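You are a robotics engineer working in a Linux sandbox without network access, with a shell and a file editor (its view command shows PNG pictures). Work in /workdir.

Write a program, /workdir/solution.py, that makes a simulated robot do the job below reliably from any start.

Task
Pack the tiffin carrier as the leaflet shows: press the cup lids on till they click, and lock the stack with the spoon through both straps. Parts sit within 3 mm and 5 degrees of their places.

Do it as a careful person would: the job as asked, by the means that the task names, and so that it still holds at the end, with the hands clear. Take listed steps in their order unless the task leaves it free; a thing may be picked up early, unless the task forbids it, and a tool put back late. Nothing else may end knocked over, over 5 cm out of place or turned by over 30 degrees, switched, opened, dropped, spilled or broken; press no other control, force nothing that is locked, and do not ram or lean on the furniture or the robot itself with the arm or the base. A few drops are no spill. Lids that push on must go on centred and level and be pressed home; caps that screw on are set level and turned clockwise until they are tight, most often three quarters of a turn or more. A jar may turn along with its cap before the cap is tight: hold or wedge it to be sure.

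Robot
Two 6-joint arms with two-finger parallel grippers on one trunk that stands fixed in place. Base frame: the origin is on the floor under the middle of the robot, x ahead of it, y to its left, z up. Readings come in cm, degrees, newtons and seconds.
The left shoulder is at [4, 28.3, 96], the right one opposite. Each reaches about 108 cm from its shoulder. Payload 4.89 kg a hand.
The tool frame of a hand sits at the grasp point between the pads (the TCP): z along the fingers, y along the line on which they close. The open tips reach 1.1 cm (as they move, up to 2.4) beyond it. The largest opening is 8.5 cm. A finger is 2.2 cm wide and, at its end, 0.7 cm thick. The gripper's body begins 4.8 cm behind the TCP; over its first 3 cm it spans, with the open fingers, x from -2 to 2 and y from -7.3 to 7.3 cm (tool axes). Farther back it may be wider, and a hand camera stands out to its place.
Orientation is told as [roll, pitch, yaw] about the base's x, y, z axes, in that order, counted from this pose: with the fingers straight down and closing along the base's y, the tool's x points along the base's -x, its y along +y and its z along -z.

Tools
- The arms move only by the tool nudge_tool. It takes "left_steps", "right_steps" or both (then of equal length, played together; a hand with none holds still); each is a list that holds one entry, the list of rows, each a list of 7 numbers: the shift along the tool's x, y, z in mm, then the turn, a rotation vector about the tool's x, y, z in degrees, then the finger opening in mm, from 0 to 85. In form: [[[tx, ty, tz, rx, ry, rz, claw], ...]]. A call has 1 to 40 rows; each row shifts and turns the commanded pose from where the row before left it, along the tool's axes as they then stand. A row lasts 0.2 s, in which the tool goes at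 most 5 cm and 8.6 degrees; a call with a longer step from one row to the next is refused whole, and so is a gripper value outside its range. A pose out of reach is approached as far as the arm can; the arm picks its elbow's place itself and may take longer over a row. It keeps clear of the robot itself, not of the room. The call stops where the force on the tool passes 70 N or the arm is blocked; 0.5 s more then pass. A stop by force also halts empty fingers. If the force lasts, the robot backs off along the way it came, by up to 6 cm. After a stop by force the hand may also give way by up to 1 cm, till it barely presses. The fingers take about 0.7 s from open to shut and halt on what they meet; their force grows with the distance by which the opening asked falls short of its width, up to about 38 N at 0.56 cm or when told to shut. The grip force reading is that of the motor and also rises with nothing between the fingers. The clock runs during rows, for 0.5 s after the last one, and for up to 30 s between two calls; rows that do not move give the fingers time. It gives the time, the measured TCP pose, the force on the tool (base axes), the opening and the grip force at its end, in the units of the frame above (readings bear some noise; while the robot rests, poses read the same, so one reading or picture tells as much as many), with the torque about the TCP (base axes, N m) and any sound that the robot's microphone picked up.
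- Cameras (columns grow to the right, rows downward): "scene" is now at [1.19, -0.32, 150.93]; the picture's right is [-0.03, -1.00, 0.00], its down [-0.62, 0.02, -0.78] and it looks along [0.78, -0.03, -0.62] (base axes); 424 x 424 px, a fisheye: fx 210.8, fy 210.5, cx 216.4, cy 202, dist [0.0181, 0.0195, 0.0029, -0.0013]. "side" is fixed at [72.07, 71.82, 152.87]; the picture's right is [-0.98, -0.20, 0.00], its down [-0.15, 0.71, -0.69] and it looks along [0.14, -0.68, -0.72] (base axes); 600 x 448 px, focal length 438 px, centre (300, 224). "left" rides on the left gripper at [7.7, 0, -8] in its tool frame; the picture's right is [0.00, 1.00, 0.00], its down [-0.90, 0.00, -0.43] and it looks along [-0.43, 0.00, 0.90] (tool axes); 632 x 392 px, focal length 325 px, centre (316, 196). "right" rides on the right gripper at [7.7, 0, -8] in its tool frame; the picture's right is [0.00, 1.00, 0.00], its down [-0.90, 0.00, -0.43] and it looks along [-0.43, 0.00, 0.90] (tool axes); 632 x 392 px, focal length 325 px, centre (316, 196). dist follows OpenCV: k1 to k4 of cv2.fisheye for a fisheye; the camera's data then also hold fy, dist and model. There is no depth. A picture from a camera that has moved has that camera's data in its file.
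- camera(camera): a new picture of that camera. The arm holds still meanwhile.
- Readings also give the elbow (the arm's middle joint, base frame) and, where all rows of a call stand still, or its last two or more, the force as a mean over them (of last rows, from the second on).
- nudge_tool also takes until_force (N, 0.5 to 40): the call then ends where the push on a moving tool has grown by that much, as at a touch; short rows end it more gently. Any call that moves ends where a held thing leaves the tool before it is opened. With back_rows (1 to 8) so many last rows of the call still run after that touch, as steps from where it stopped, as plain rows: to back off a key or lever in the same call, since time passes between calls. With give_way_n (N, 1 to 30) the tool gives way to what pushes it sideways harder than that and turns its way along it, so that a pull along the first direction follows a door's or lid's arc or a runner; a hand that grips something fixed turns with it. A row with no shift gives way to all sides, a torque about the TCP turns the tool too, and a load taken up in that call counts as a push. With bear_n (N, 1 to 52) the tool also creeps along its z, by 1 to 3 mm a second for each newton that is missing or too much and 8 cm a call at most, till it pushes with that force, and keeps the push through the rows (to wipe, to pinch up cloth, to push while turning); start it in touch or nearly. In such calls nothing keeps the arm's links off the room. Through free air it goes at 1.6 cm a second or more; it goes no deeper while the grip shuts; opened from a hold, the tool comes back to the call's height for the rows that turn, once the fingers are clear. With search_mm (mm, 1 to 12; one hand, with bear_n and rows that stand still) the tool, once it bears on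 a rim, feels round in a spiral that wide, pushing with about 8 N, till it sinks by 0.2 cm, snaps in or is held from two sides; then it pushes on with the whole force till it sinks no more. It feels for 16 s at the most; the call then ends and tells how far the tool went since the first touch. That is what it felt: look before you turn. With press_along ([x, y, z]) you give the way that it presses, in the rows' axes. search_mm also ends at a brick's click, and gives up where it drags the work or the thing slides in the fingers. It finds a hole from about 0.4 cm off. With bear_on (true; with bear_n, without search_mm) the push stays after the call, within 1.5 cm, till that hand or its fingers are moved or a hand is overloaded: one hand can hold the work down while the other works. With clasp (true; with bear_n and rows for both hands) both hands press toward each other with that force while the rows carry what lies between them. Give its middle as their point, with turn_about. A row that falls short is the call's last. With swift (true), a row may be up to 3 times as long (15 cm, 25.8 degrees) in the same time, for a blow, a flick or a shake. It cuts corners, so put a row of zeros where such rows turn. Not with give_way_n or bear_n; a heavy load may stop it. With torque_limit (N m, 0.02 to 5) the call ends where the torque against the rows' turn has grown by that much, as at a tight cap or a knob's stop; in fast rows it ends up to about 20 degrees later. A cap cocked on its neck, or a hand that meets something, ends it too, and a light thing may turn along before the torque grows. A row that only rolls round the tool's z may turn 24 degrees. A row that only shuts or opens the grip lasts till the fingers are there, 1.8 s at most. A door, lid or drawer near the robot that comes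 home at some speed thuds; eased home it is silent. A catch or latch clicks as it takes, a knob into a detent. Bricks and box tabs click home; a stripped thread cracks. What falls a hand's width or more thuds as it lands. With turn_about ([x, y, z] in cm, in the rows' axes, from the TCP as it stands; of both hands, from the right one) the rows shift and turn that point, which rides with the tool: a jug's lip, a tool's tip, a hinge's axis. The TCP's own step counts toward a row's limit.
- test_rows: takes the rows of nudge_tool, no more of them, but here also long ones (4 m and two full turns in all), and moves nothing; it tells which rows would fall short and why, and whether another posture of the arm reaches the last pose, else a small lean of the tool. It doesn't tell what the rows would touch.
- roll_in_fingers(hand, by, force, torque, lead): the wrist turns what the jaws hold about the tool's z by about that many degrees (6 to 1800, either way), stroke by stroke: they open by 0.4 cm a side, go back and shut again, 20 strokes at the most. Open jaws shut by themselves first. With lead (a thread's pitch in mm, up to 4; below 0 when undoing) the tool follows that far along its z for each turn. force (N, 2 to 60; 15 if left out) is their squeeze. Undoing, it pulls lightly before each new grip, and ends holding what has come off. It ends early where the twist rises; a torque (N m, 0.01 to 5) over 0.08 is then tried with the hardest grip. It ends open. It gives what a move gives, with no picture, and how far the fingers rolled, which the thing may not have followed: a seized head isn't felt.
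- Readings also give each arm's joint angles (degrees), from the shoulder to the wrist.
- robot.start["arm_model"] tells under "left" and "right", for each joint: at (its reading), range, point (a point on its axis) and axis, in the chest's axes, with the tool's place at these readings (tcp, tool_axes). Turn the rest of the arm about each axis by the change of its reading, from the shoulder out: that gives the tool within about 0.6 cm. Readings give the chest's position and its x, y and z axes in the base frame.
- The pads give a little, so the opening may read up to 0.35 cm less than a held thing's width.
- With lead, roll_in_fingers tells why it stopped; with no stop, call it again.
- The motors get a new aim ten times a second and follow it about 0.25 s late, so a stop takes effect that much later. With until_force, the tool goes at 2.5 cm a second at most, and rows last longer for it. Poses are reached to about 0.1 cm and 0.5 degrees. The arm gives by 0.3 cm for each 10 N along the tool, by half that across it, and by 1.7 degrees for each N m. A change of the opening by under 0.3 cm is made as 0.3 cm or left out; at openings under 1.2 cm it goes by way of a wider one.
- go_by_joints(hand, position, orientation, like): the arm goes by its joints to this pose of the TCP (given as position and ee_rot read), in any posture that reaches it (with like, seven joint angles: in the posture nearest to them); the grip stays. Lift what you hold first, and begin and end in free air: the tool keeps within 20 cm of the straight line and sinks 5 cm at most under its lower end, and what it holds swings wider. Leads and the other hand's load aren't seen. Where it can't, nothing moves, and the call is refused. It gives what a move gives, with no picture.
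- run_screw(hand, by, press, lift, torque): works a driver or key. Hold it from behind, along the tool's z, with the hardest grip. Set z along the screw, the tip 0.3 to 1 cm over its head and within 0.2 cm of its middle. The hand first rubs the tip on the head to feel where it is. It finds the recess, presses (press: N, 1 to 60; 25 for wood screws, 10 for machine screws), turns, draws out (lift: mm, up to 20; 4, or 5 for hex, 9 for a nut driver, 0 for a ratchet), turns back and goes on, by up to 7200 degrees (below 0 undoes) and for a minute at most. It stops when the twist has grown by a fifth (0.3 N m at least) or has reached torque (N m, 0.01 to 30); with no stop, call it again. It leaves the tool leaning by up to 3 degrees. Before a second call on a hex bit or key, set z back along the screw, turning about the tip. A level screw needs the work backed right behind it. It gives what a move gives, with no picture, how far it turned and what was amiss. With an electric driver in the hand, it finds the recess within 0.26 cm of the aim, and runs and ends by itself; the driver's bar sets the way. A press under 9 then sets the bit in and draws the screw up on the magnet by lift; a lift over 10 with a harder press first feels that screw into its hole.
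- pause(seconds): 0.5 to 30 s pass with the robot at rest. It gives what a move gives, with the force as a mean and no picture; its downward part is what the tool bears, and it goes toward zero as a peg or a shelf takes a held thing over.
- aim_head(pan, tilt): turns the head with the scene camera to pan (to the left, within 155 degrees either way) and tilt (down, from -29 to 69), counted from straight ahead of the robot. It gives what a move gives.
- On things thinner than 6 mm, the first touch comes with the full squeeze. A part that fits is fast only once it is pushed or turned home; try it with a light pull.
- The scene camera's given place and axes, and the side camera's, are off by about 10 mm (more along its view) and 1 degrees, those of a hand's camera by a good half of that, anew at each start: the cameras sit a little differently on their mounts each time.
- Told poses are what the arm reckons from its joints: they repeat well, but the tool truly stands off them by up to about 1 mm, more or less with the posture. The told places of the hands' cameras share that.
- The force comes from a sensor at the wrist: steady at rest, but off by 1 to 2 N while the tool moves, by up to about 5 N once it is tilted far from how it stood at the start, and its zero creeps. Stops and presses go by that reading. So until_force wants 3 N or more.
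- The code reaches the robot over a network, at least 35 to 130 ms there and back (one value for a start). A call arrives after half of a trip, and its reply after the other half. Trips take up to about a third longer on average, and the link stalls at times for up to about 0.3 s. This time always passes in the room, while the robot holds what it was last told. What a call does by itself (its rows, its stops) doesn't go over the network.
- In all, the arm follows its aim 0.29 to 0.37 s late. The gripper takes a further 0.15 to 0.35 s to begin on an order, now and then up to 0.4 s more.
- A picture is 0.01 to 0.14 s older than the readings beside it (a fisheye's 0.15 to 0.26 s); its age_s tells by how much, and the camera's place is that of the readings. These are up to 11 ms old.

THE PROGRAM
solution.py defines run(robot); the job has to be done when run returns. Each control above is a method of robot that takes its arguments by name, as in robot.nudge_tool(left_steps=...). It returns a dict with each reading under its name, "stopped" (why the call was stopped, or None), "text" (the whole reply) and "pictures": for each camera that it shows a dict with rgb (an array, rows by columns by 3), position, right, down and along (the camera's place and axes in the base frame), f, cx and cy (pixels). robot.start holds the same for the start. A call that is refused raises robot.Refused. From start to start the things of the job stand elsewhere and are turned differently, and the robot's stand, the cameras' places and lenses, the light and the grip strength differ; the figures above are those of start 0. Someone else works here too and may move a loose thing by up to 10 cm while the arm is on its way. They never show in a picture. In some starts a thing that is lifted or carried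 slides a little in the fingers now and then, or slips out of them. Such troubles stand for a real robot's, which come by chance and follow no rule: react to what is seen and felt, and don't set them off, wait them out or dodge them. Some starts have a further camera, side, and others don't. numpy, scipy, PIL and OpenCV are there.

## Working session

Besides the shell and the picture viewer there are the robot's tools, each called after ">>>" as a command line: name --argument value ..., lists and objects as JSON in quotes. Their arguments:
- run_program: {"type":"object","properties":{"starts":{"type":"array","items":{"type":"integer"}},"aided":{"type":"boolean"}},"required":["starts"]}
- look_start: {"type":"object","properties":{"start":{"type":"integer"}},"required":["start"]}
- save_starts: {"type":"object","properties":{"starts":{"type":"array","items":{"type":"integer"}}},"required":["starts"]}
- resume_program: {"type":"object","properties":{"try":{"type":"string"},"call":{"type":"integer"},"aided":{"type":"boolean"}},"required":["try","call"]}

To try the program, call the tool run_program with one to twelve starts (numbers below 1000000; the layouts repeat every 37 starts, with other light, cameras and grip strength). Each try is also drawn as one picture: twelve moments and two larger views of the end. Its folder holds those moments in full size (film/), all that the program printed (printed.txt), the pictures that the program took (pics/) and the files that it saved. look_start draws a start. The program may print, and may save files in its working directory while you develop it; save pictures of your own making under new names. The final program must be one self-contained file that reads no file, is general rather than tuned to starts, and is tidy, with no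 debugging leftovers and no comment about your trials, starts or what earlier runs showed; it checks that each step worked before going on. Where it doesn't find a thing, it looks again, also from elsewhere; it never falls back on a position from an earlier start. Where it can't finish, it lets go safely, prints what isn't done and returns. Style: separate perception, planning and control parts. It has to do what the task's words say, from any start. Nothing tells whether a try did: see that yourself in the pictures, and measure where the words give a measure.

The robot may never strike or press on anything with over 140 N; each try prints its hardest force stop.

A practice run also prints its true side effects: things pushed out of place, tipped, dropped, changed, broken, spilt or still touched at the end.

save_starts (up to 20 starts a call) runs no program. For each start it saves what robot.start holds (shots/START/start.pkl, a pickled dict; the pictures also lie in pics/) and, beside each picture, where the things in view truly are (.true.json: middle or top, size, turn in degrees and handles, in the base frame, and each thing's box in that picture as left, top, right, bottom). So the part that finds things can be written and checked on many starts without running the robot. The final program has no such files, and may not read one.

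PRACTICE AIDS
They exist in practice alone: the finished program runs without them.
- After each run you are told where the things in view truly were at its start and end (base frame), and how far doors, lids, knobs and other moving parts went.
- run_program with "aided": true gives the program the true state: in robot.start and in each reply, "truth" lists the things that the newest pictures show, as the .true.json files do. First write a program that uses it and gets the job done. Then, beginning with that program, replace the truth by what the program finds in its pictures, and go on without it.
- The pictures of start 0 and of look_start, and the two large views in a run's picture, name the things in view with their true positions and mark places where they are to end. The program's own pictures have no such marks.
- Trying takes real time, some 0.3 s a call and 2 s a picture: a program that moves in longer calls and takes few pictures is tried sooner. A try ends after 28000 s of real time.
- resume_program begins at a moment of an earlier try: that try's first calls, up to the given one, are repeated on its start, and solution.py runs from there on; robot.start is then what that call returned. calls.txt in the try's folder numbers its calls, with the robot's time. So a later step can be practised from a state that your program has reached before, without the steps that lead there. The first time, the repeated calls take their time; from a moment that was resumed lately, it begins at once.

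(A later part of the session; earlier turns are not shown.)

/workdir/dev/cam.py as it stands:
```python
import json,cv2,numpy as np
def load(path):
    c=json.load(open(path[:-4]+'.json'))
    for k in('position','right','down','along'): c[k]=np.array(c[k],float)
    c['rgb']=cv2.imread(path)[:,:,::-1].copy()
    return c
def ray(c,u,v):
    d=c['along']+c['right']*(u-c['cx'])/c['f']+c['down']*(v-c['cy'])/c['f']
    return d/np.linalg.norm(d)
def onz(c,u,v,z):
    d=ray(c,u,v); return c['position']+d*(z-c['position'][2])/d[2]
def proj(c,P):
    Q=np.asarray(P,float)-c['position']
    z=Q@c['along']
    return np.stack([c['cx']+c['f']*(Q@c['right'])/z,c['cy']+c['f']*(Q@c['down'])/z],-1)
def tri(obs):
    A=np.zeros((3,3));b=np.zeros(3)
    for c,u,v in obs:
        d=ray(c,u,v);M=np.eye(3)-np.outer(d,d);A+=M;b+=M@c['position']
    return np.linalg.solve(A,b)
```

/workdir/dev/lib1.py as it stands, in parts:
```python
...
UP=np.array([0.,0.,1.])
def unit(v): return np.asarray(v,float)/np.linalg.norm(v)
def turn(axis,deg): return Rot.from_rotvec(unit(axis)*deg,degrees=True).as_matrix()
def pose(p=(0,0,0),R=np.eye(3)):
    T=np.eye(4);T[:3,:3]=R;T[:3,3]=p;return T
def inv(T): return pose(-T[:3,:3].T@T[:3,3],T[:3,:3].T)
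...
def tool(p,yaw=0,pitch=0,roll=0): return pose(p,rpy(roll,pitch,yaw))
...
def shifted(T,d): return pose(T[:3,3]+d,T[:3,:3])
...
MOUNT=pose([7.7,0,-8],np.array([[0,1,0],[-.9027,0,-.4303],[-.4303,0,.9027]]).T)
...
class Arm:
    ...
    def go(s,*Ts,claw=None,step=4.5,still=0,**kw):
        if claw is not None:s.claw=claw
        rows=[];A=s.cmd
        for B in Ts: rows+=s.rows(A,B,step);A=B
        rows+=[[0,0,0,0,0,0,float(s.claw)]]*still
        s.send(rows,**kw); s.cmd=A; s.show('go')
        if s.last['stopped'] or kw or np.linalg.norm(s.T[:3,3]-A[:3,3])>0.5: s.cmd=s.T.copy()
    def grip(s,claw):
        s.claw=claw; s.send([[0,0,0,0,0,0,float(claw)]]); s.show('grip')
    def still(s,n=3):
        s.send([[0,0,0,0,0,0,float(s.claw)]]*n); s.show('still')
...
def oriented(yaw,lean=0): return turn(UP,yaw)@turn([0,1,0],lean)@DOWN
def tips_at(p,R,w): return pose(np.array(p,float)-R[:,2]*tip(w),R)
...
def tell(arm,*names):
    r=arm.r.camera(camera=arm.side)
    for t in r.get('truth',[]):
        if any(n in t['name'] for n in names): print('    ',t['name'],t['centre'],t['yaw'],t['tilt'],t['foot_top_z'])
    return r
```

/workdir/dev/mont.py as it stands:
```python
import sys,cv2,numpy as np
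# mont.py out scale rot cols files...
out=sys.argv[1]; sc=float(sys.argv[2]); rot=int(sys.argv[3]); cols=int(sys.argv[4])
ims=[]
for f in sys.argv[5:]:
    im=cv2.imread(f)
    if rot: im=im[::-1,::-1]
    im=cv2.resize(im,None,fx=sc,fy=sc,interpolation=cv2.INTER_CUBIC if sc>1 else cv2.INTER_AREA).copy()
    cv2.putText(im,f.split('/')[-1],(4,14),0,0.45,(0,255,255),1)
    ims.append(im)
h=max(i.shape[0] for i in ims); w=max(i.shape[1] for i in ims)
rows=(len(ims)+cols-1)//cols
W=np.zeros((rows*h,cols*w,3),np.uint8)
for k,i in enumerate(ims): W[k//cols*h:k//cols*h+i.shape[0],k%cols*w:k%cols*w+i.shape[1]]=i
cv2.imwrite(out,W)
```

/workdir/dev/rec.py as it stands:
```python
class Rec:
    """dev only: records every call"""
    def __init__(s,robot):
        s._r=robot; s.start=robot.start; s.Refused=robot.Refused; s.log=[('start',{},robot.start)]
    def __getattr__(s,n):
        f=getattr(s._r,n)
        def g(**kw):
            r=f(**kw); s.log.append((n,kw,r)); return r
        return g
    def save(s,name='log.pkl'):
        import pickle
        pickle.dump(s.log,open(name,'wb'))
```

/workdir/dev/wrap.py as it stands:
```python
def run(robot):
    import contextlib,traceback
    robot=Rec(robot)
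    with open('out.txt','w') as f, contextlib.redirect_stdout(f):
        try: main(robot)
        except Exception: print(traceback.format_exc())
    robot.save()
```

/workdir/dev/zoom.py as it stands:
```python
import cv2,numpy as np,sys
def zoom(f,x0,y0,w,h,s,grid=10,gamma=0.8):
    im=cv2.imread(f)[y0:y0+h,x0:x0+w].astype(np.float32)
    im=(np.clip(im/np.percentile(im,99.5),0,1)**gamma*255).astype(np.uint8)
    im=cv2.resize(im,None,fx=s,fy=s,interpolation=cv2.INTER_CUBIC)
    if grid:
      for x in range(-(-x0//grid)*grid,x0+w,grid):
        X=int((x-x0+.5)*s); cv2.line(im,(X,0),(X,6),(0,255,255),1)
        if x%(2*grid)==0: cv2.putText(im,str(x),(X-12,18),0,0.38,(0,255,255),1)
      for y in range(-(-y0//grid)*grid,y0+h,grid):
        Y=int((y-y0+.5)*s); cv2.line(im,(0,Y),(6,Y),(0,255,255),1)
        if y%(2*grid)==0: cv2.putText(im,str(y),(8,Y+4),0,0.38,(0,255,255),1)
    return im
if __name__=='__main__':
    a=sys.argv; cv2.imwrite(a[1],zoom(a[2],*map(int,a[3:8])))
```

```bash
cd /workdir; cat runs/011_start6/out.txt | cut -c1-260 | grep -v "lid \[72\|85.6, 11.8" ; ls runs/011_start6/pics/*.png
```

```text
[1] go right cmd [ 65.24 -29.72  83.41] [ -0.  13. -60.] at [65.1, -29.62, 83.34] [-0.4, 13.2, -60.0] F [ 0.3 -0.3 -0.2] M [0.06, 0.05, 0.03] w 6.24 0.0  
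     relish cup [75.0, -3.2, 76.4] 91.0 0 [74.9, 77.9]
     relish cup [65.0, -29.3, 77.1] 91.0 0 [75.6, 78.6]
     relish cup [70.7, -38.1, 77.1] 33.0 0 [75.6, 78.6]
[3] go right cmd [ 65.24 -29.72  79.41] [ -0.  13. -60.] at [65.14, -29.62, 79.41] [-0.3, 13.1, -60.0] F [ 0.2  0.  -0.1] M [0.02, 0.03, 0.04] w 6.24 0.0  
[4] grip right cmd [ 65.14 -29.62  79.41] [ -0.3  13.1 -60. ] at [65.13, -29.62, 79.43] [-0.3, 13.1, -60.5] F [ 0.25 -0.03 -0.35] M [0.13, 0.1, 0.02] w 4.68 31.0  
[5] go right cmd [ 65.24 -29.72 101.41] [ -0.  13. -60.] at [65.18, -29.81, 101.34] [0.0, 12.9, -60.0] F [ 0.4 -0.2 -1.8] M [0.07, 0.09, 0.01] w 4.68 31.5  
     relish cup [75.0, -3.2, 76.4] 91.0 0 [74.9, 77.9]
     relish cup [65.0, -29.5, 99.0] 91.0 0 [97.5, 100.6]
     relish cup [70.7, -38.1, 77.1] 33.0 0 [75.6, 78.6]
[7] go right cmd [71.84 -3.1  99.71] [ -0.  13. -60.] at [71.96, -3.31, 99.78] [0.1, 12.9, -60.0] F [ 0.1 -0.2 -1.7] M [0.07, 0.01, 0.0] w 4.68 30.8  
[8] go right cmd [70.59 -0.94 82.21] [ -0.  13. -60.] at [70.67, -1.06, 82.22] [0.0, 12.9, -59.9] F [-0.1 -0.2 -1.6] M [0.07, 0.0, 0.02] w 4.68 31.5  
[10] go right cmd [70.59 -0.94 77.91] [ -0.  13. -60.] at [70.67, -0.93, 78.79] [0.1, 13.2, -60.3] F [ 0.7 -0.2  0. ] M [0.05, 0.07, 0.03] w 4.68 31.7 stopped in row 14 (right hand): the force on the tool changed by as much as was asked; the commanded pose now
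[11] still right cmd [70.67 -0.93 78.79] [  0.1  13.2 -60.3] at [70.67, -0.93, 78.79] [0.1, 13.2, -60.3] F [ 0.31 -0.27 -0.12] M [0.03, 0.05, 0.03] w 4.68 31.5  
     tiffin frame [71.9, -3.1, 83.2] -90.0 0 [74.0, 92.5]
     deep tiffin tin [71.9, -3.2, 77.4] 150.0 0 [74.4, 80.4]
     relish cup [75.0, -3.2, 76.4] 91.0 0 [74.9, 77.9]
     relish cup [70.5, -0.7, 76.5] 91.0 0 [74.9, 78.0]
     relish cup [70.7, -38.1, 77.1] 33.0 0 [75.6, 78.6]
[13] grip right cmd [70.67 -0.93 78.79] [  0.1  13.2 -60.3] at [70.67, -0.93, 78.79] [0.1, 13.2, -60.3] F [ 0.17 -0.28 -0.24] M [0.07, 0.05, 0.03] w 5.4 0.0  
[14] still right cmd [70.67 -0.93 78.79] [  0.1  13.2 -60.3] at [70.66, -0.93, 78.79] [0.1, 13.2, -60.3] F [ 0.14 -0.25 -0.25] M [0.05, 0.0, 0.02] w 5.4 0.0  
[15] go right cmd [71.92 -3.1  98.79] [  0.1  13.2 -60.3] at [71.86, -3.14, 98.83] [0.2, 13.2, -60.3] F [ 0.2  0.1 -0.9] M [0.04, 0.03, -0.01] w 5.4 0.0  
     tiffin frame [71.9, -3.1, 83.2] -90.0 0 [74.0, 92.5]
     deep tiffin tin [71.9, -3.2, 77.4] 150.0 0 [74.4, 80.4]
     relish cup [75.0, -3.2, 76.4] 91.0 0 [74.9, 77.9]
     relish cup [70.5, -0.7, 76.4] 91.0 0 [74.9, 77.9]
     relish cup [70.7, -38.1, 77.1] 33.0 0 [75.6, 78.6]
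[17] go right cmd [ 70.94 -37.68  83.41] [ 0. 13. 60.] at [70.88, -37.66, 83.33] [0.0, 13.3, 59.8] F [-0.2 -1.5  0.8] M [0.24, 0.0, 0.0] w 6.19 0.1  
     relish cup [75.0, -3.2, 76.4] 91.0 0 [74.9, 77.9]
     relish cup [70.5, -0.7, 76.4] 91.0 0 [74.9, 77.9]
     relish cup [70.7, -38.1, 77.1] 33.0 0 [75.6, 78.6]
[19] go right cmd [ 70.94 -37.68  79.41] [ 0. 13. 60.] at [70.9, -37.66, 79.39] [0.0, 13.2, 59.8] F [-0.3 -0.8  0.5] M [0.11, -0.02, 0.01] w 6.19 0.1  
[20] grip right cmd [ 70.9  -37.66  79.39] [-0.  13.2 59.8] at [70.91, -37.66, 79.41] [-0.1, 13.2, 59.7] F [-0.22 -0.64  0.69] M [0.07, -0.06, 0.01] w 4.68 31.8  
[21] go right cmd [ 70.94 -37.68 101.41] [ 0. 13. 60.] at [70.98, -37.76, 101.42] [0.0, 12.7, 60.3] F [ 0.2 -0.8 -0.6] M [0.1, 0.06, -0.02] w 4.68 31.5  
     relish cup [75.0, -3.2, 76.4] 91.0 0 [74.9, 77.9]
     relish cup [70.5, -0.7, 76.4] 91.0 0 [74.9, 77.9]
     relish cup [70.7, -38.1, 99.1] 33.0 1 [97.6, 100.7]
[23] go right cmd [71.84 -3.3  99.71] [ 0. 13. 60.] at [71.79, -3.32, 99.71] [-0.1, 12.7, 60.3] F [ 0.3 -0.9 -0.6] M [0.1, 0.04, 0.0] w 4.68 31.8  
[24] go right cmd [70.59 -5.46 82.21] [ 0. 13. 60.] at [70.57, -5.51, 82.28] [0.0, 12.7, 60.3] F [-0.1 -0.9  0. ] M [0.14, 0.0, 0.02] w 4.68 31.5  
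[26] go right cmd [70.59 -5.46 77.91] [ 0. 13. 60.] at [70.59, -5.41, 78.75] [0.0, 13.2, 59.9] F [-0.1 -1.   1.6] M [0.15, -0.02, 0.0] w 4.68 31.7 stopped in row 14 (right hand): the force on the tool changed by as much as was asked; the commanded pose now lie
[27] still right cmd [70.59 -5.41 78.75] [ 0.  13.2 59.9] at [70.58, -5.42, 78.75] [0.0, 13.2, 59.9] F [ 0.31 -0.91  0.91] M [0.18, 0.12, -0.02] w 4.68 31.6  
     tiffin frame [71.9, -3.1, 83.2] -90.0 0 [74.0, 92.5]
     deep tiffin tin [71.9, -3.2, 77.4] 150.0 0 [74.4, 80.4]
     relish cup [75.0, -3.2, 76.4] 91.0 0 [74.9, 77.9]
     relish cup [70.5, -0.7, 76.4] 91.0 0 [74.9, 77.9]
     relish cup [70.3, -5.8, 76.5] 33.0 0 [74.9, 78.0]
[29] grip right cmd [70.59 -5.41 78.75] [ 0.  13.2 59.9] at [70.59, -5.42, 78.76] [0.0, 13.2, 59.9] F [ 0.12 -1.01  0.73] M [0.09, 0.04, 0.01] w 5.4 0.0  
[30] still right cmd [70.59 -5.41 78.75] [ 0.  13.2 59.9] at [70.58, -5.42, 78.75] [0.0, 13.2, 59.9] F [ 0.06 -1.06  0.71] M [0.14, 0.01, 0.0] w 5.4 0.1  
[31] go right cmd [71.84 -3.24 98.75] [ 0.  13.2 59.9] at [71.74, -3.22, 98.75] [0.0, 13.2, 59.9] F [ 0.  -1.3  0.4] M [0.17, 0.01, -0.02] w 5.4 0.1  
     tiffin frame [71.9, -3.1, 83.2] -90.0 0 [74.0, 92.5]
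     deep tiffin tin [71.9, -3.2, 77.4] 150.0 0 [74.4, 80.4]
     relish cup [75.0, -3.2, 76.4] 91.0 0 [74.9, 77.9]
     relish cup [70.5, -0.7, 76.4] 91.0 0 [74.9, 77.9]
     relish cup [70.3, -5.8, 76.4] 33.0 0 [74.9, 77.9]
[33] go right cmd [ 72.17 -21.4   82.11] [  0. -10.   0.] at [72.29, -21.46, 82.1] [-0.2, -10.1, 0.1] F [-0.6  0.1  0.3] M [-0.01, -0.09, -0.01] w 3.49 0.0  
[35] go right cmd [ 72.17 -21.4   79.11] [  0. -10.   0.] at [72.26, -21.39, 79.12] [-0.2, -10.1, 0.1] F [-0.4  0.2  0.8] M [-0.02, -0.06, -0.03] w 3.49 0.0  
[36] grip right cmd [ 72.26 -21.39  79.12] [ -0.2 -10.1   0.1] at [72.27, -21.42, 79.12] [0.1, -10.1, 0.0] F [-0.49  0.41  1.14] M [-0.08, -0.02, -0.04] w 1.41 31.5  
[37] go right cmd [ 72.17 -21.4  103.11] [  0. -10.   0.] at [72.23, -21.51, 103.11] [0.1, -10.0, 0.0] F [-0.3  0.8  0.2] M [-0.1, -0.04, -0.06] w 1.41 31.7  
[39] go right cmd [ 59.57 -10.   103.31] [  0. -10.   0.] at [59.62, -10.12, 103.41] [0.1, -10.1, 0.0] F [-0.3  0.3 -0.3] M [-0.02, -0.07, -0.04] w 1.41 31.4  
[40] go left cmd [ 60.     1.32 105.03] [  0.  -61.9 -90. ] at [59.96, 1.41, 104.99] [0.0, -62.1, -89.8] F [-0.2 -2.  -0.7] M [0.09, 0.06, 0.03] w 8.48 0.1  
     relish cup lid [60.0, -10.1, 101.0] 91.0 0 [99.9, 102.1]
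[42] go left cmd [ 60.    -4.98 105.87] [ -0.  -72.1 -90. ] at [60.01, -4.91, 105.88] [0.5, -72.0, -90.3] F [ 0.3 -1.9 -0.7] M [-0.01, 0.08, -0.05] w 8.48 0.2  
     relish cup lid [60.0, -10.1, 101.0] 91.0 0 [99.8, 102.1]
[44] go left cmd [ 60.     1.32 105.03] [  0.  -61.9 -90. ] at [59.99, 1.42, 104.95] [0.5, -62.3, -90.6] F [ 0.2 -2.5 -0.5] M [0.14, 0.07, -0.02] w 8.48 0.0  
[45] go left cmd [ 55.  30. 108.] [0. 0. 0.] at [54.96, 30.05, 108.0] [0.0, -0.1, -0.2] F [-0.1 -0.8 -0.3] M [0.14, -0.03, 0.01] w 8.48 0.1  
[46] go right cmd [74.57 -3.2  84.41] [  0. -10.   0.] at [74.75, -3.2, 86.11] [0.0, -9.8, 0.4] F [-0.06  0.51 26.64] M [-0.49, 0.36, -0.16] w 1.41 31.7  
     relish cup [75.1, -3.2, 76.4] 91.0 0 [74.9, 77.9]
     relish cup [70.5, -0.7, 76.4] 91.0 0 [74.9, 77.9]
     relish cup [70.4, -5.9, 76.4] 33.0 0 [74.9, 77.9]
     relish cup lid [75.1, -3.2, 83.7] 91.0 0 [82.5, 84.8]
[48] go right cmd [74.57 -3.2  79.91] [  0. -10.   0.] at [74.75, -3.22, 86.1] [-0.1, -9.6, 0.4] F [0.1 1.4 1.3] M [-0.23, -0.01, -0.03] w 1.41 32.5 stopped in row 1 (right hand): the force on the tool changed by as much as was asked; the commanded pose now li
[49] still right cmd [74.75 -3.22 86.1 ] [-0.1 -9.6  0.4] at [74.67, -3.28, 86.1] [-0.1, -9.8, 0.0] F [ 1.48 -0.16  1.7 ] M [-0.13, 0.12, 0.04] w 1.41 31.6  
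     relish cup [75.1, -3.3, 76.5] 91.0 0 [75.0, 78.0]
     relish cup [70.5, -0.8, 76.5] 91.0 0 [75.0, 78.0]
     relish cup [70.4, -6.0, 76.5] 32.0 0 [75.0, 78.0]
     relish cup lid [75.0, -3.3, 83.7] 91.0 0 [82.6, 84.8]
[51] go right cmd [74.75 -3.22 85.95] [-0.1 -9.6  0.4] at [74.7, -3.29, 86.08] [-0.1, -9.6, -0.1] F [2.47 0.21 4.28] M [-0.11, 0.27, 0.03] w 1.41 32.1  
[52] go right cmd [74.75 -3.22 85.8 ] [-0.1 -9.6  0.4] at [74.7, -3.28, 86.08] [-0.1, -9.6, -0.1] F [ 1.46 -2.4   6.83] M [-0.18, 0.26, 0.04] w 1.41 31.4  
[53] go right cmd [74.75 -3.22 85.65] [-0.1 -9.6  0.4] at [74.7, -3.28, 86.08] [-0.1, -9.7, -0.1] F [ 0.58 -0.51 10.33] M [-0.25, 0.32, 0.01] w 1.41 32.1  
[54] go right cmd [74.75 -3.22 85.5 ] [-0.1 -9.6  0.4] at [74.71, -3.28, 86.08] [-0.1, -9.7, -0.1] F [ 0.3  -3.15 12.36] M [-0.15, 0.38, 0.02] w 1.41 32.0  
[55] go right cmd [74.71 -3.28 85.93] [-0.1 -9.7 -0.1] at [74.71, -3.28, 86.08] [-0.1, -9.7, -0.1] F [-0.6  -1.12 15.73] M [-0.27, 0.41, 0.03] w 1.41 32.1  
[56] go right cmd [74.71 -3.28 85.78] [-0.1 -9.7 -0.1] at [74.72, -3.27, 86.08] [-0.1, -9.7, -0.1] F [-0.85 -3.75 17.85] M [-0.24, 0.36, 0.06] w 1.41 31.7  
[57] go right cmd [74.71 -3.28 85.63] [-0.1 -9.7 -0.1] at [74.71, -3.27, 86.08] [-0.1, -9.7, -0.1] F [ 1.64 -3.08 20.88] M [-0.15, 0.49, 0.07] w 1.41 32.0  
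[58] go right cmd [74.71 -3.28 85.48] [-0.1 -9.7 -0.1] at [74.71, -3.27, 86.08] [-0.1, -9.7, -0.1] F [ 1.32 -0.79 22.74] M [-0.13, 0.55, 0.01] w 1.41 32.0  
     relish cup [75.0, -3.3, 76.4] 91.0 0 [74.9, 77.9]
     relish cup [70.5, -0.7, 76.4] 91.0 0 [74.9, 77.9]
     relish cup [70.4, -6.0, 76.4] 32.0 0 [74.9, 77.9]
     relish cup lid [75.1, -3.3, 83.7] 91.0 0 [82.5, 84.8]
[60] go right cmd [74.71 -3.27 86.88] [-0.1 -9.7 -0.1] at [74.7, -3.27, 86.08] [-0.1, -9.7, -0.1] F [ 3.34  0.58 10.44] M [-0.18, 0.43, 0.03] w 1.41 31.6  
[61] grip right cmd [74.7  -3.27 86.08] [-0.1 -9.7 -0.1] at [74.7, -3.27, 86.06] [-0.1, -9.7, -0.1] F [-0.07  0.67 -0.42] M [-0.03, -0.02, -0.02] w 1.41 0.1  
[62] go right cmd [ 74.7   -3.27 105.08] [-0.1 -9.7 -0.1] at [74.6, -3.35, 104.51] [0.4, -10.0, -0.2] F [-0.3  0.9 -5.4] M [-0.1, -0.22, -0.05] w 1.41 0.1  
     tiffin frame [71.9, -3.3, 101.7] -90.0 1 [92.3, 111.0]
     deep tiffin tin [72.0, -3.3, 95.9] 149.0 1 [92.8, 98.9]
     relish cup [75.0, -3.3, 94.9] 91.0 1 [93.3, 96.4]
     relish cup [70.5, -0.7, 94.9] 91.0 1 [93.3, 96.4]
     relish cup [70.3, -5.9, 94.8] 32.0 1 [93.3, 96.4]
     relish cup lid [75.0, -3.3, 102.1] 91.0 1 [100.9, 103.2]
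runs/011_start6/pics/071_right.png
runs/011_start6/pics/076_right.png
runs/011_start6/pics/081_right.png
runs/011_start6/pics/084_right.png
runs/011_start6/pics/090_right.png
runs/011_start6/pics/092_right.png
runs/011_start6/pics/097_right.png
runs/011_start6/pics/101_right.png
runs/011_start6/pics/104_right.png
runs/011_start6/pics/109_right.png
runs/011_start6/pics/111_right.png
runs/011_start6/pics/115_right.png
runs/011_start6/pics/119_left.png
runs/011_start6/pics/121_left.png
runs/011_start6/pics/126_right.png
runs/011_start6/pics/129_right.png
runs/011_start6/pics/139_right.png
runs/011_start6/pics/144_right.png
```

View /workdir/runs/011_start6/film.png

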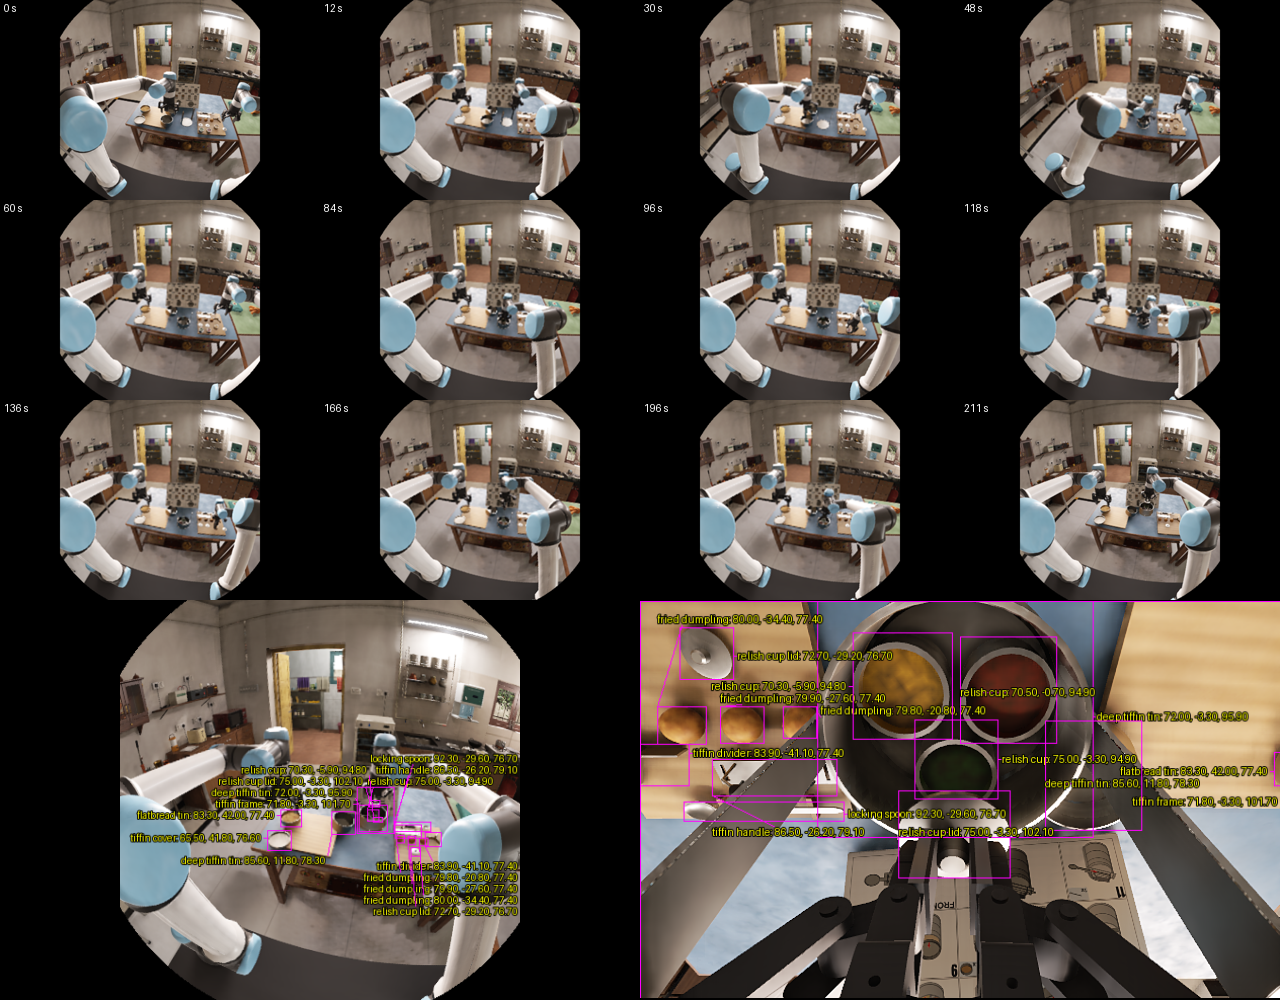

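```bash
cd /workdir; python dev/mont.py pics/m1.png 1.5 1 2 runs/011_start6/pics/{119_left,121_left,115_right,111_right}.png
```

```text
(no output)
```

View /workdir/pics/m1.png

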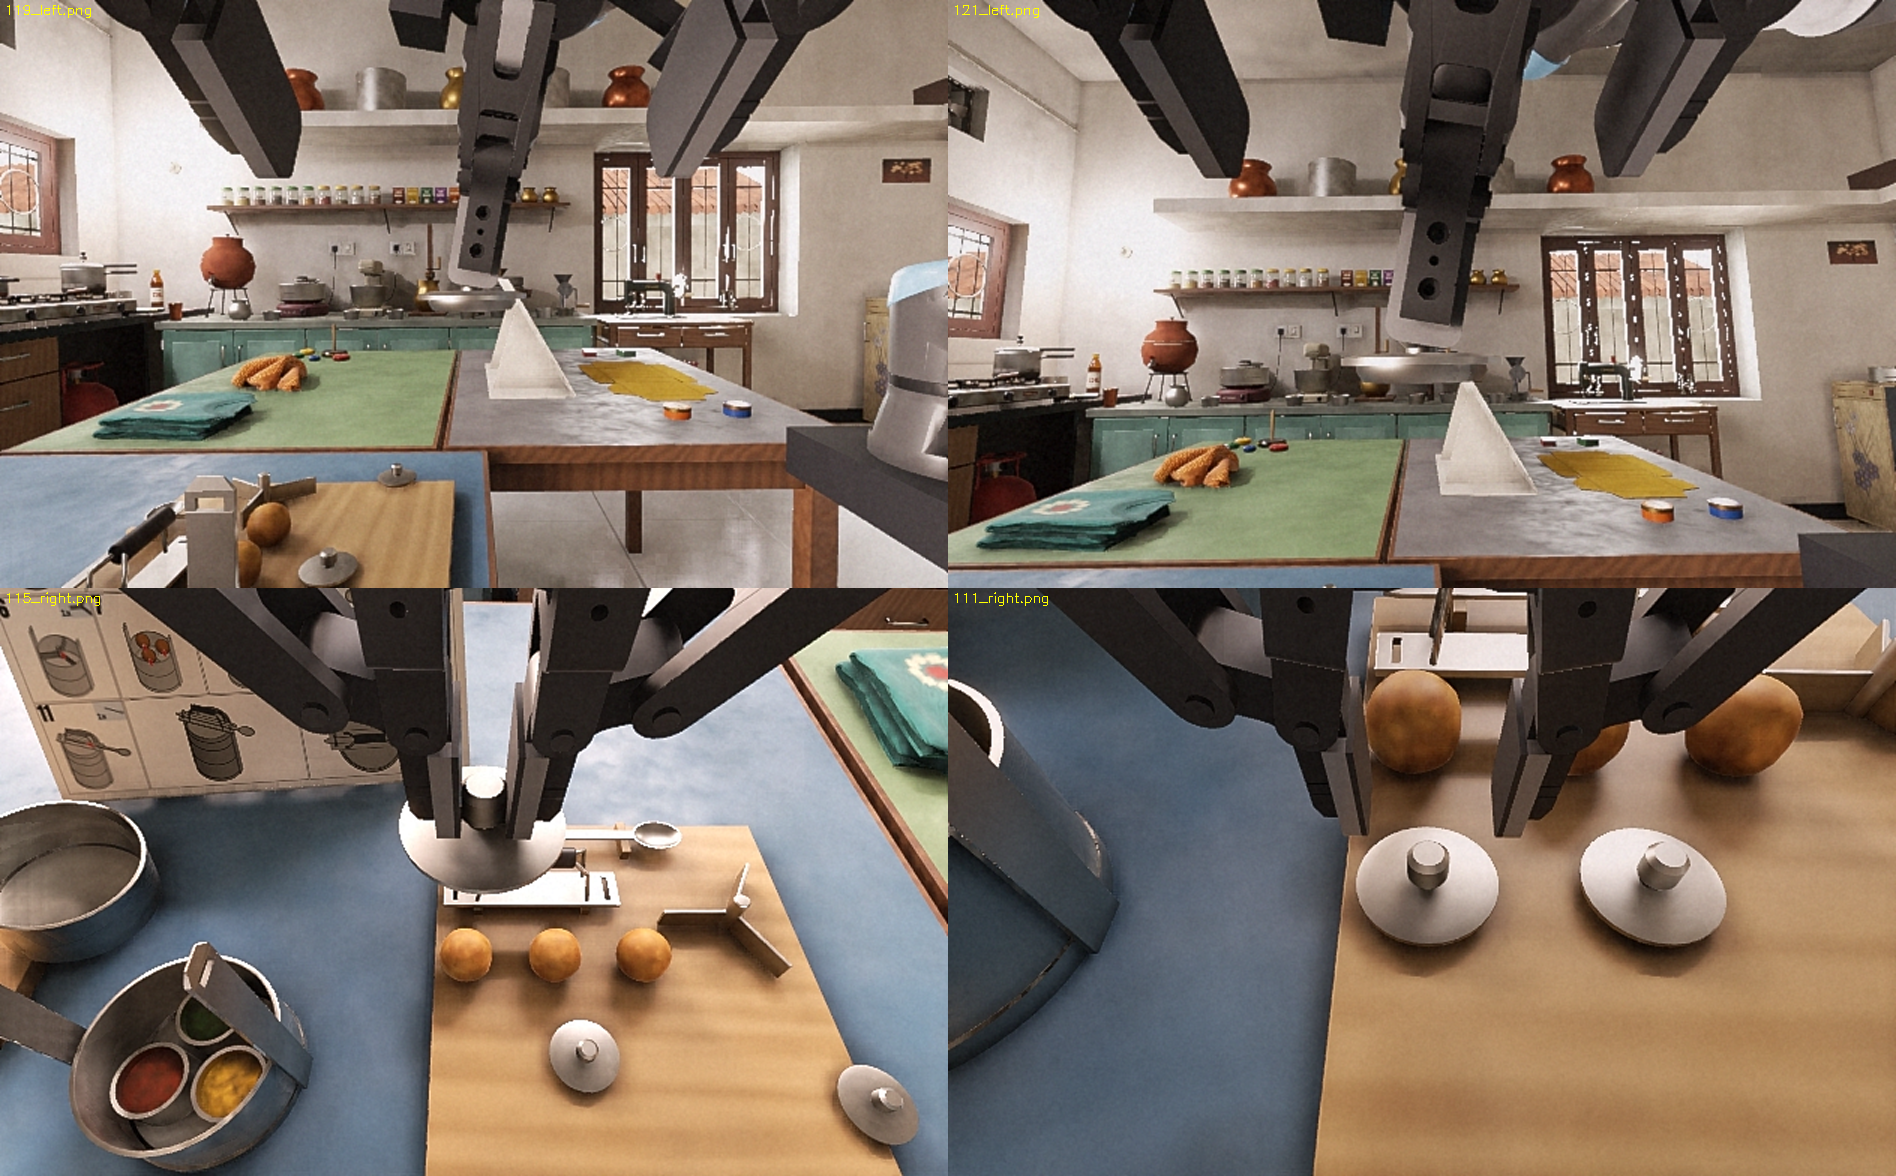

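```bash
cd /workdir; python -c "
import sys; sys.path.insert(0,'dev')
from zoom import *
for n in('119','121'):
    cv2.imwrite(f'pics/t{n}.png',cv2.imread(f'runs/011_start6/pics/{n}_left.png')[::-1,::-1])
a=zoom('pics/t121.png',250,205,120,70,8)
b=zoom('pics/t119.png',110,305,70,70,8)
cv2.imwrite('pics/m1.png',np.hstack([a,b]))
from cam import *
c=load('runs/011_start6/pics/119_left.png'); print(c['position'],c['along'])
print(np.array([631,391])-proj(c,[[71.9,3.45,92.5],[71.9,-9.65,92.5],[72.9,3.45,92.5],[71.9,3.45,91.5]]))
c=load('runs/011_start6/pics/121_left.png'); print(c['position'],c['along'])
print(np.array([631,391])-proj(c,[[60,-10.1,99.85],[60,-10.1,100.85],[62.45,-10.1,100.85]]))
"
```

```text
[ 60.02  12.03 101.96] [ 0.002  -0.9991 -0.0438]
[[-113.3808071   522.52869693]
 [ 140.70025218  320.09886834]
 [-149.38051222  522.44518437]
 [-111.31568282  556.84006109]]
[ 60.1    5.03 101.01] [ 0.0016 -0.9914  0.1303]
[[317.83316409 263.37987277]
 [317.76942757 241.25455698]
 [264.57535334 241.35416127]]
```

View /workdir/pics/m1.png

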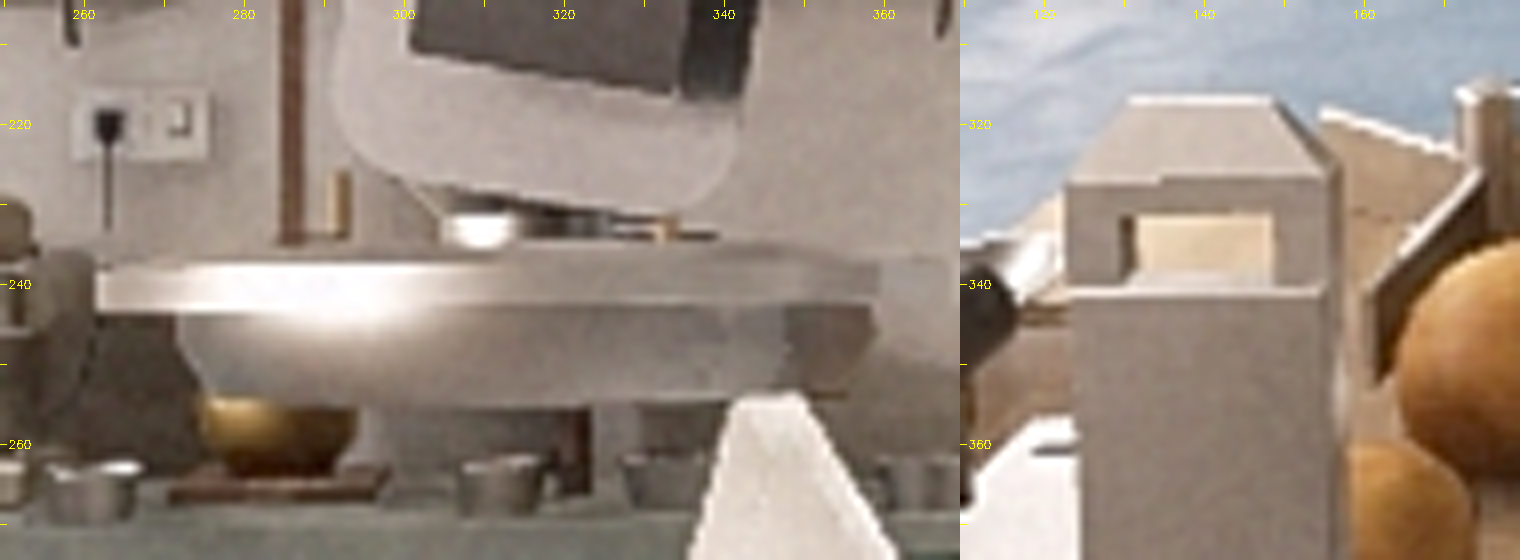

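```bash
cd /workdir; cat >> dev/lib1.py <<'E'
def cam_at(eye,target,up=UP):
    z=unit(np.array(target,float)-eye); x=unit(np.cross(z,up)); y=np.cross(z,x)
    return pose(eye,np.array([-x,-y,z]).T)@inv(MOUNT)
E
sed -n '99,102p' runs/011_start6/calls.txt
cat > dev/e3.py <<'E'
def press(R,P,off=(0,0,0)):
    P=shifted(P,off)
    R.go(shifted(P,[0,0,2]),until_force=5); R.go(shifted(P,[0,0,1.2]),still=2); tell(R,'lid')
    R.go(shifted(P,[0,0,-1.0]),until_force=4,step=0.2); R.still(); tell(R,'lid')
    for k in range(9):
        R.go(shifted(P,[0,0,0.3-0.15*k]),still=2)
        if R.F[2]>25: break
    R.grip(25); R.go(shifted(P,[0,0,2]),until_force=5); tell(R,'cup')
def main(robot):
    R=Arm(robot,'right');L=Arm(robot,'left'); R.claw=0
    cc=np.array([72.6,-21.4,77.8]); G=tips_at(cc-[0,0,1.1],oriented(0,-10),1.3)
    def placed(c,yaw): return pose(np.r_[c,77.9+1.7],turn(UP,yaw))@pose(-cc)@G
    P=placed([75.0,-3.2],-70)
    R.go(shifted(P,[0,0,21])); press(R,P); R.go(shifted(P,[0,0,21]),until_force=5)
    cc=np.array([72.7,-29.2,77.8]); G=tips_at(cc-[0,0,1.1],oriented(0,-12),1.3)
    R.go(shifted(G,[0,0,24]),shifted(G,[0,0,3]),claw=35); R.go(G,until_force=5); R.grip(0); R.go(shifted(G,[0,0,24]))
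    P=placed([70.5,-0.7],100)
    R.go(shifted(P,[0,0,21])); press(R,P,[0.2,0,0]); R.go(shifted(P,[0,0,21]),until_force=5)
    R.go(tool([62,-42,103]),claw=35); tell(R,'lid')
E
cat dev/lib1.py dev/rec.py dev/e3.py dev/wrap.py > solution.py
```

```text
99 182.6 s nudge_tool
100 186.1 s nudge_tool
101 188.8 s nudge_tool
102 188.8 s camera
```

>>> resume_program --try "011_start6" --call 100 --aided true

```text
start 6: the program ran to its end; ended at 264 s after 37 calls; force stops 0; side effects: none; picture: runs/012_start6/film.png
truly, at the start (base frame, cm): tiffin frame middle [75.9, -6.5, 83.2], turned -54.0 degrees; deep tiffin tin middle [69.5, 13.8, 78.6], turned 151.0 degrees; tiffin cover middle [65.5, 41.8, 76.6], turned -159.0 degrees; flatbread tin middle [83.3, 42.0, 77.4], turned -164.0 degrees; relish cup middle [64.9, -21.5, 77.1], turned 91.0 degrees; tiffin divider middle [83.9, -41.1, 77.4], turned 1.0 degrees; fried dumpling middle [79.8, -20.8, 77.4], turned 91.0 degrees; relish cup middle [65.0, -29.3, 77.1], turned 91.0 degrees; deep tiffin tin middle [85.6, 11.8, 78.3], turned -179.0 degrees; fried dumpling middle [79.9, -27.6, 77.4], turned 131.0 degrees; tiffin handle middle [86.5, -26.2, 79.1], turned -89.0 degrees; relish cup middle [70.7, -38.1, 77.1], turned 33.0 degrees; fried dumpling middle [80.0, -34.4, 77.4], turned 171.0 degrees; locking spoon middle [92.3, -29.6, 76.7], turned -89.0 degrees; relish cup lid middle [72.6, -21.4, 76.7], turned 91.0 degrees; relish cup lid middle [72.7, -29.2, 76.7], turned 91.0 degrees
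truly, at the end (base frame, cm): tiffin frame middle [71.5, -2.3, 83.2], turned -85.0 degrees; deep tiffin tin middle [71.6, -2.4, 77.4], turned 154.0 degrees; tiffin cover middle [65.5, 41.8, 76.6], turned -159.0 degrees; flatbread tin middle [83.3, 42.0, 77.4], turned -164.0 degrees; relish cup middle [74.8, -1.7, 76.4], turned 95.0 degrees; tiffin divider middle [83.9, -41.1, 77.4], turned 1.0 degrees; fried dumpling middle [79.8, -20.8, 77.4], turned 91.0 degrees; relish cup middle [69.8, 0.0, 76.4], turned 95.0 degrees; deep tiffin tin middle [85.6, 11.8, 78.3], turned -179.0 degrees; fried dumpling middle [79.9, -27.6, 77.4], turned 131.0 degrees; tiffin handle middle [86.5, -26.2, 79.1], turned -89.0 degrees; relish cup middle [70.1, -5.2, 76.4], turned 37.0 degrees; fried dumpling middle [80.0, -34.4, 77.4], turned 171.0 degrees; locking spoon middle [92.3, -29.6, 76.7], turned -89.0 degrees; relish cup lid middle [74.8, -1.7, 78.6], turned 24.0 degrees; relish cup lid middle [70.2, 0.3, 78.9], turned -143.0 degrees
```

```bash
cd /workdir; cat runs/012_start6/out.txt | cut -c1-300 | grep -v "lid \[72.7\|85.6, 11.8" | sed 's/stopped in row.*asked/TOUCH/' | cut -c1-230; ls runs/012_start6/pics/*.png
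```

```text
[1] go right cmd [ 74.85  -2.8  101.91] [  0. -10. -70.] at [74.81, -2.76, 101.92] [0.1, -9.9, -70.2] F [-0.6  0.1  0.8] M [0.0, -0.06, 0.01] w 1.41 31.7  
[2] go right cmd [74.85 -2.8  82.91] [  0. -10. -70.] at [74.77, -2.81, 82.87] [0.1, -9.9, -70.2] F [-0.1 -0.5  0.8] M [0.09, 0.01, 0.01] w 1.41 31.8  
[3] go right cmd [74.85 -2.8  82.11] [  0. -10. -70.] at [74.87, -2.74, 82.23] [0.1, -9.8, -70.2] F [-0.36  0.22  1.98] M [0.19, 0.01, -0.01] w 1.41 31.6  
     relish cup lid [75.0, -3.1, 79.8] 20.0 0 [78.7, 80.9]
[5] go right cmd [74.85 -2.8  79.91] [  0. -10. -70.] at [74.9, -2.68, 82.15] [-0.1, -9.6, -70.3] F [0.8 0.5 1.3] M [0.04, 0.11, -0.08] w 1.41 31.8 TOUCH; the commanded pose now lies on the row's line, as far along as the
[6] still right cmd [74.9  -2.68 82.15] [ -0.1  -9.6 -70.3] at [74.88, -2.73, 82.2] [-0.4, -10.0, -70.0] F [0.25 0.48 1.46] M [-0.06, -0.01, -0.02] w 1.41 31.1  
     relish cup lid [75.0, -3.1, 79.8] 21.0 0 [78.7, 80.9]
[8] go right cmd [74.85 -2.8  81.21] [  0. -10. -70.] at [74.94, -2.75, 81.8] [-0.3, -9.8, -70.0] F [ 2.43  4.08 11.46] M [0.27, 0.53, -0.26] w 1.41 31.6  
[9] go right cmd [74.85 -2.8  81.06] [  0. -10. -70.] at [74.96, -2.69, 81.42] [-0.4, -9.5, -70.2] F [ 4.06  6.33 17.16] M [0.38, 0.83, -0.38] w 1.41 31.6  
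[10] go right cmd [74.85 -2.8  80.91] [  0. -10. -70.] at [74.95, -2.63, 81.28] [-0.5, -9.3, -70.2] F [ 3.91  5.88 18.48] M [0.47, 0.77, -0.36] w 1.41 31.9  
[11] go right cmd [74.85 -2.8  80.76] [  0. -10. -70.] at [74.87, -2.84, 81.0] [-0.1, -10.0, -69.9] F [ 1.4   2.11 15.77] M [0.14, 0.44, -0.19] w 1.41 31.7  
[12] go right cmd [74.85 -2.8  80.61] [  0. -10. -70.] at [74.87, -2.84, 80.97] [-0.1, -10.2, -69.9] F [-1.18  0.44 18.74] M [0.07, 0.45, -0.2] w 1.41 31.8  
[13] go right cmd [74.85 -2.8  80.46] [  0. -10. -70.] at [74.88, -2.86, 80.93] [-0.2, -10.3, -69.9] F [-1.55  0.06 20.2 ] M [0.03, 0.48, -0.2] w 1.41 31.9  
[14] go right cmd [74.85 -2.8  80.31] [  0. -10. -70.] at [74.88, -2.83, 80.84] [-0.2, -10.3, -69.9] F [-1.980e+00 -2.000e-02  2.228e+01] M [0.04, 0.53, -0.22] w 1.41 31.6  {'heard': 'snap'}
[15] go right cmd [74.85 -2.8  80.16] [  0. -10. -70.] at [74.88, -2.81, 80.81] [-0.1, -10.2, -70.0] F [-4.32 -3.47 33.87] M [-0.07, 0.63, -0.31] w 1.41 32.2  
[16] grip right cmd [74.88 -2.81 80.81] [ -0.1 -10.2 -70. ] at [74.88, -2.76, 80.88] [-0.3, -10.1, -70.1] F [-1.83 -0.41  1.68] M [0.09, 0.02, -0.03] w 2.44 0.0  
[17] go right cmd [74.85 -2.8  82.91] [  0. -10. -70.] at [74.7, -2.91, 81.05] [-0.1, -10.2, -69.8] F [-0.3  0.8 -0.6] M [-0.08, 0.12, -0.07] w 2.44 0.1  
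     relish cup [75.0, -3.1, 76.5] 93.0 1 [75.0, 78.1]
     relish cup [70.0, -1.3, 76.5] 94.0 1 [75.0, 78.1]
     relish cup lid [75.0, -3.1, 78.7] 22.0 1 [77.5, 79.8]
[19] go right cmd [ 74.85  -2.8  101.91] [  0. -10. -70.] at [74.65, -2.93, 102.0] [0.6, -9.8, -69.8] F [-0.3 -0.5  0.2] M [0.07, -0.03, 0.0] w 2.44 0.0  
[20] go right cmd [ 72.19 -29.2   82.1 ] [  0. -12.   0.] at [72.18, -29.22, 82.12] [0.1, -12.0, 0.1] F [0.1 0.5 0.4] M [-0.05, 0.01, -0.03] w 3.57 0.1  
[21] go right cmd [ 72.19 -29.2   79.1 ] [  0. -12.   0.] at [72.18, -29.23, 79.11] [0.1, -12.0, 0.1] F [-0.2  0.4  0.9] M [-0.04, 0.0, -0.02] w 3.57 0.1  
[22] grip right cmd [ 72.18 -29.23  79.11] [  0.1 -12.    0.1] at [72.18, -29.23, 79.1] [0.1, -12.0, 0.1] F [-0.23  0.21  0.74] M [-0.03, 0.04, -0.03] w 1.41 31.7  
[23] go right cmd [ 72.19 -29.2  103.1 ] [  0. -12.   0.] at [72.16, -29.12, 103.1] [0.1, -12.0, 0.1] F [0.  0.4 0.1] M [-0.03, -0.02, -0.04] w 1.41 31.7  
[24] go right cmd [ 70.59  -1.2  101.9 ] [  0. -12. 100.] at [70.66, -1.12, 101.79] [0.1, -12.1, 99.7] F [ 0.2 -0.2 -1.2] M [0.09, 0.01, 0.0] w 1.41 31.6  
[25] go right cmd [70.79 -1.2  82.9 ] [  0. -12. 100.] at [70.88, -1.22, 85.21] [0.0, -11.8, 99.5] F [0.1 0.  1. ] M [-0.13, -0.01, -0.02] w 1.41 31.8 TOUCH; the commanded pose now lies on the row's line, as far along as 
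[26] go right cmd [70.79 -1.2  82.1 ] [  0. -12. 100.] at [71.12, -1.52, 84.2] [-1.0, -7.5, 99.7] F [-0.59 -8.69 37.  ] M [-2.59, -0.43, -0.22] w 1.41 31.7  
     relish cup lid [74.9, -3.0, 78.6] 23.0 0 [77.5, 79.7]
     relish cup lid [71.0, -1.2, 81.8] -170.0 5 [80.4, 83.1]
[28] go right cmd [70.79 -1.2  79.9 ] [  0. -12. 100.] at [71.24, -1.53, 84.41] [-1.2, -6.8, 99.8] F [-0.4 -1.2  4.7] M [-0.36, -0.09, -0.06] w 1.41 31.2 TOUCH; the commanded pose now lies on the row's line, as far along 
[29] still right cmd [71.24 -1.53 84.41] [-1.2 -6.8 99.8] at [71.23, -1.53, 84.41] [-1.2, -6.8, 99.8] F [-0.34 -0.9   4.88] M [-0.35, -0.1, -0.11] w 1.41 31.5  
     relish cup lid [75.0, -2.7, 78.6] 23.0 0 [77.5, 79.7]
     relish cup lid [71.2, -1.2, 81.9] -170.0 5 [80.6, 83.3]
[31] go right cmd [70.79 -1.2  81.2 ] [  0. -12. 100.] at [71.14, -1.5, 83.79] [-0.9, -6.1, 100.1] F [ 1.14 -5.67 50.78] M [-3.72, -0.46, -0.06] w 1.41 32.1  
[32] grip right cmd [71.14 -1.5  83.79] [ -0.9  -6.1 100.1] at [71.16, -1.52, 83.78] [-1.1, -6.0, 100.2] F [ 1.76 -5.27 52.33] M [-3.82, -0.31, 0.05] w 2.44 0.1  
[33] go right cmd [70.79 -1.2  82.9 ] [  0. -12. 100.] at [71.21, -1.23, 84.0] [-1.0, -6.0, 100.2] F [-0.2 -0.3  3.3] M [-0.22, -0.07, -0.02] w 2.44 0.1 TOUCH; the commanded pose now lies on the row's line, as far along a
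     relish cup [74.8, -1.7, 76.4] 95.0 0 [74.9, 77.9]
     relish cup [69.8, 0.0, 76.4] 95.0 0 [74.9, 77.9]
     relish cup lid [74.8, -1.7, 78.6] 24.0 0 [77.5, 79.7]
     relish cup lid [70.2, 0.3, 78.9] -143.0 14 [77.2, 80.6]
[35] go right cmd [ 70.59  -1.2  101.9 ] [  0. -12. 100.] at [70.7, -1.84, 101.77] [0.0, -14.3, 99.9] F [ 0.2  0.4 -1.4] M [0.03, 0.04, -0.01] w 2.44 0.0  
[36] go right cmd [ 62. -42. 103.] [0. 0. 0.] at [62.1, -42.02, 103.11] [0.0, 0.0, 0.1] F [ 0.   0.3 -0.6] M [-0.05, 0.01, -0.01] w 3.57 0.0  
     relish cup lid [74.8, -1.7, 78.6] 24.0 0 [77.5, 79.7]
     relish cup lid [69.8, -48.3, 76.7] 111.0 0 [75.6, 77.8]
runs/012_start6/pics/130_right.png
runs/012_start6/pics/133_right.png
runs/012_start6/pics/145_right.png
runs/012_start6/pics/156_right.png
runs/012_start6/pics/159_right.png
runs/012_start6/pics/164_right.png
runs/012_start6/pics/168_right.png
```

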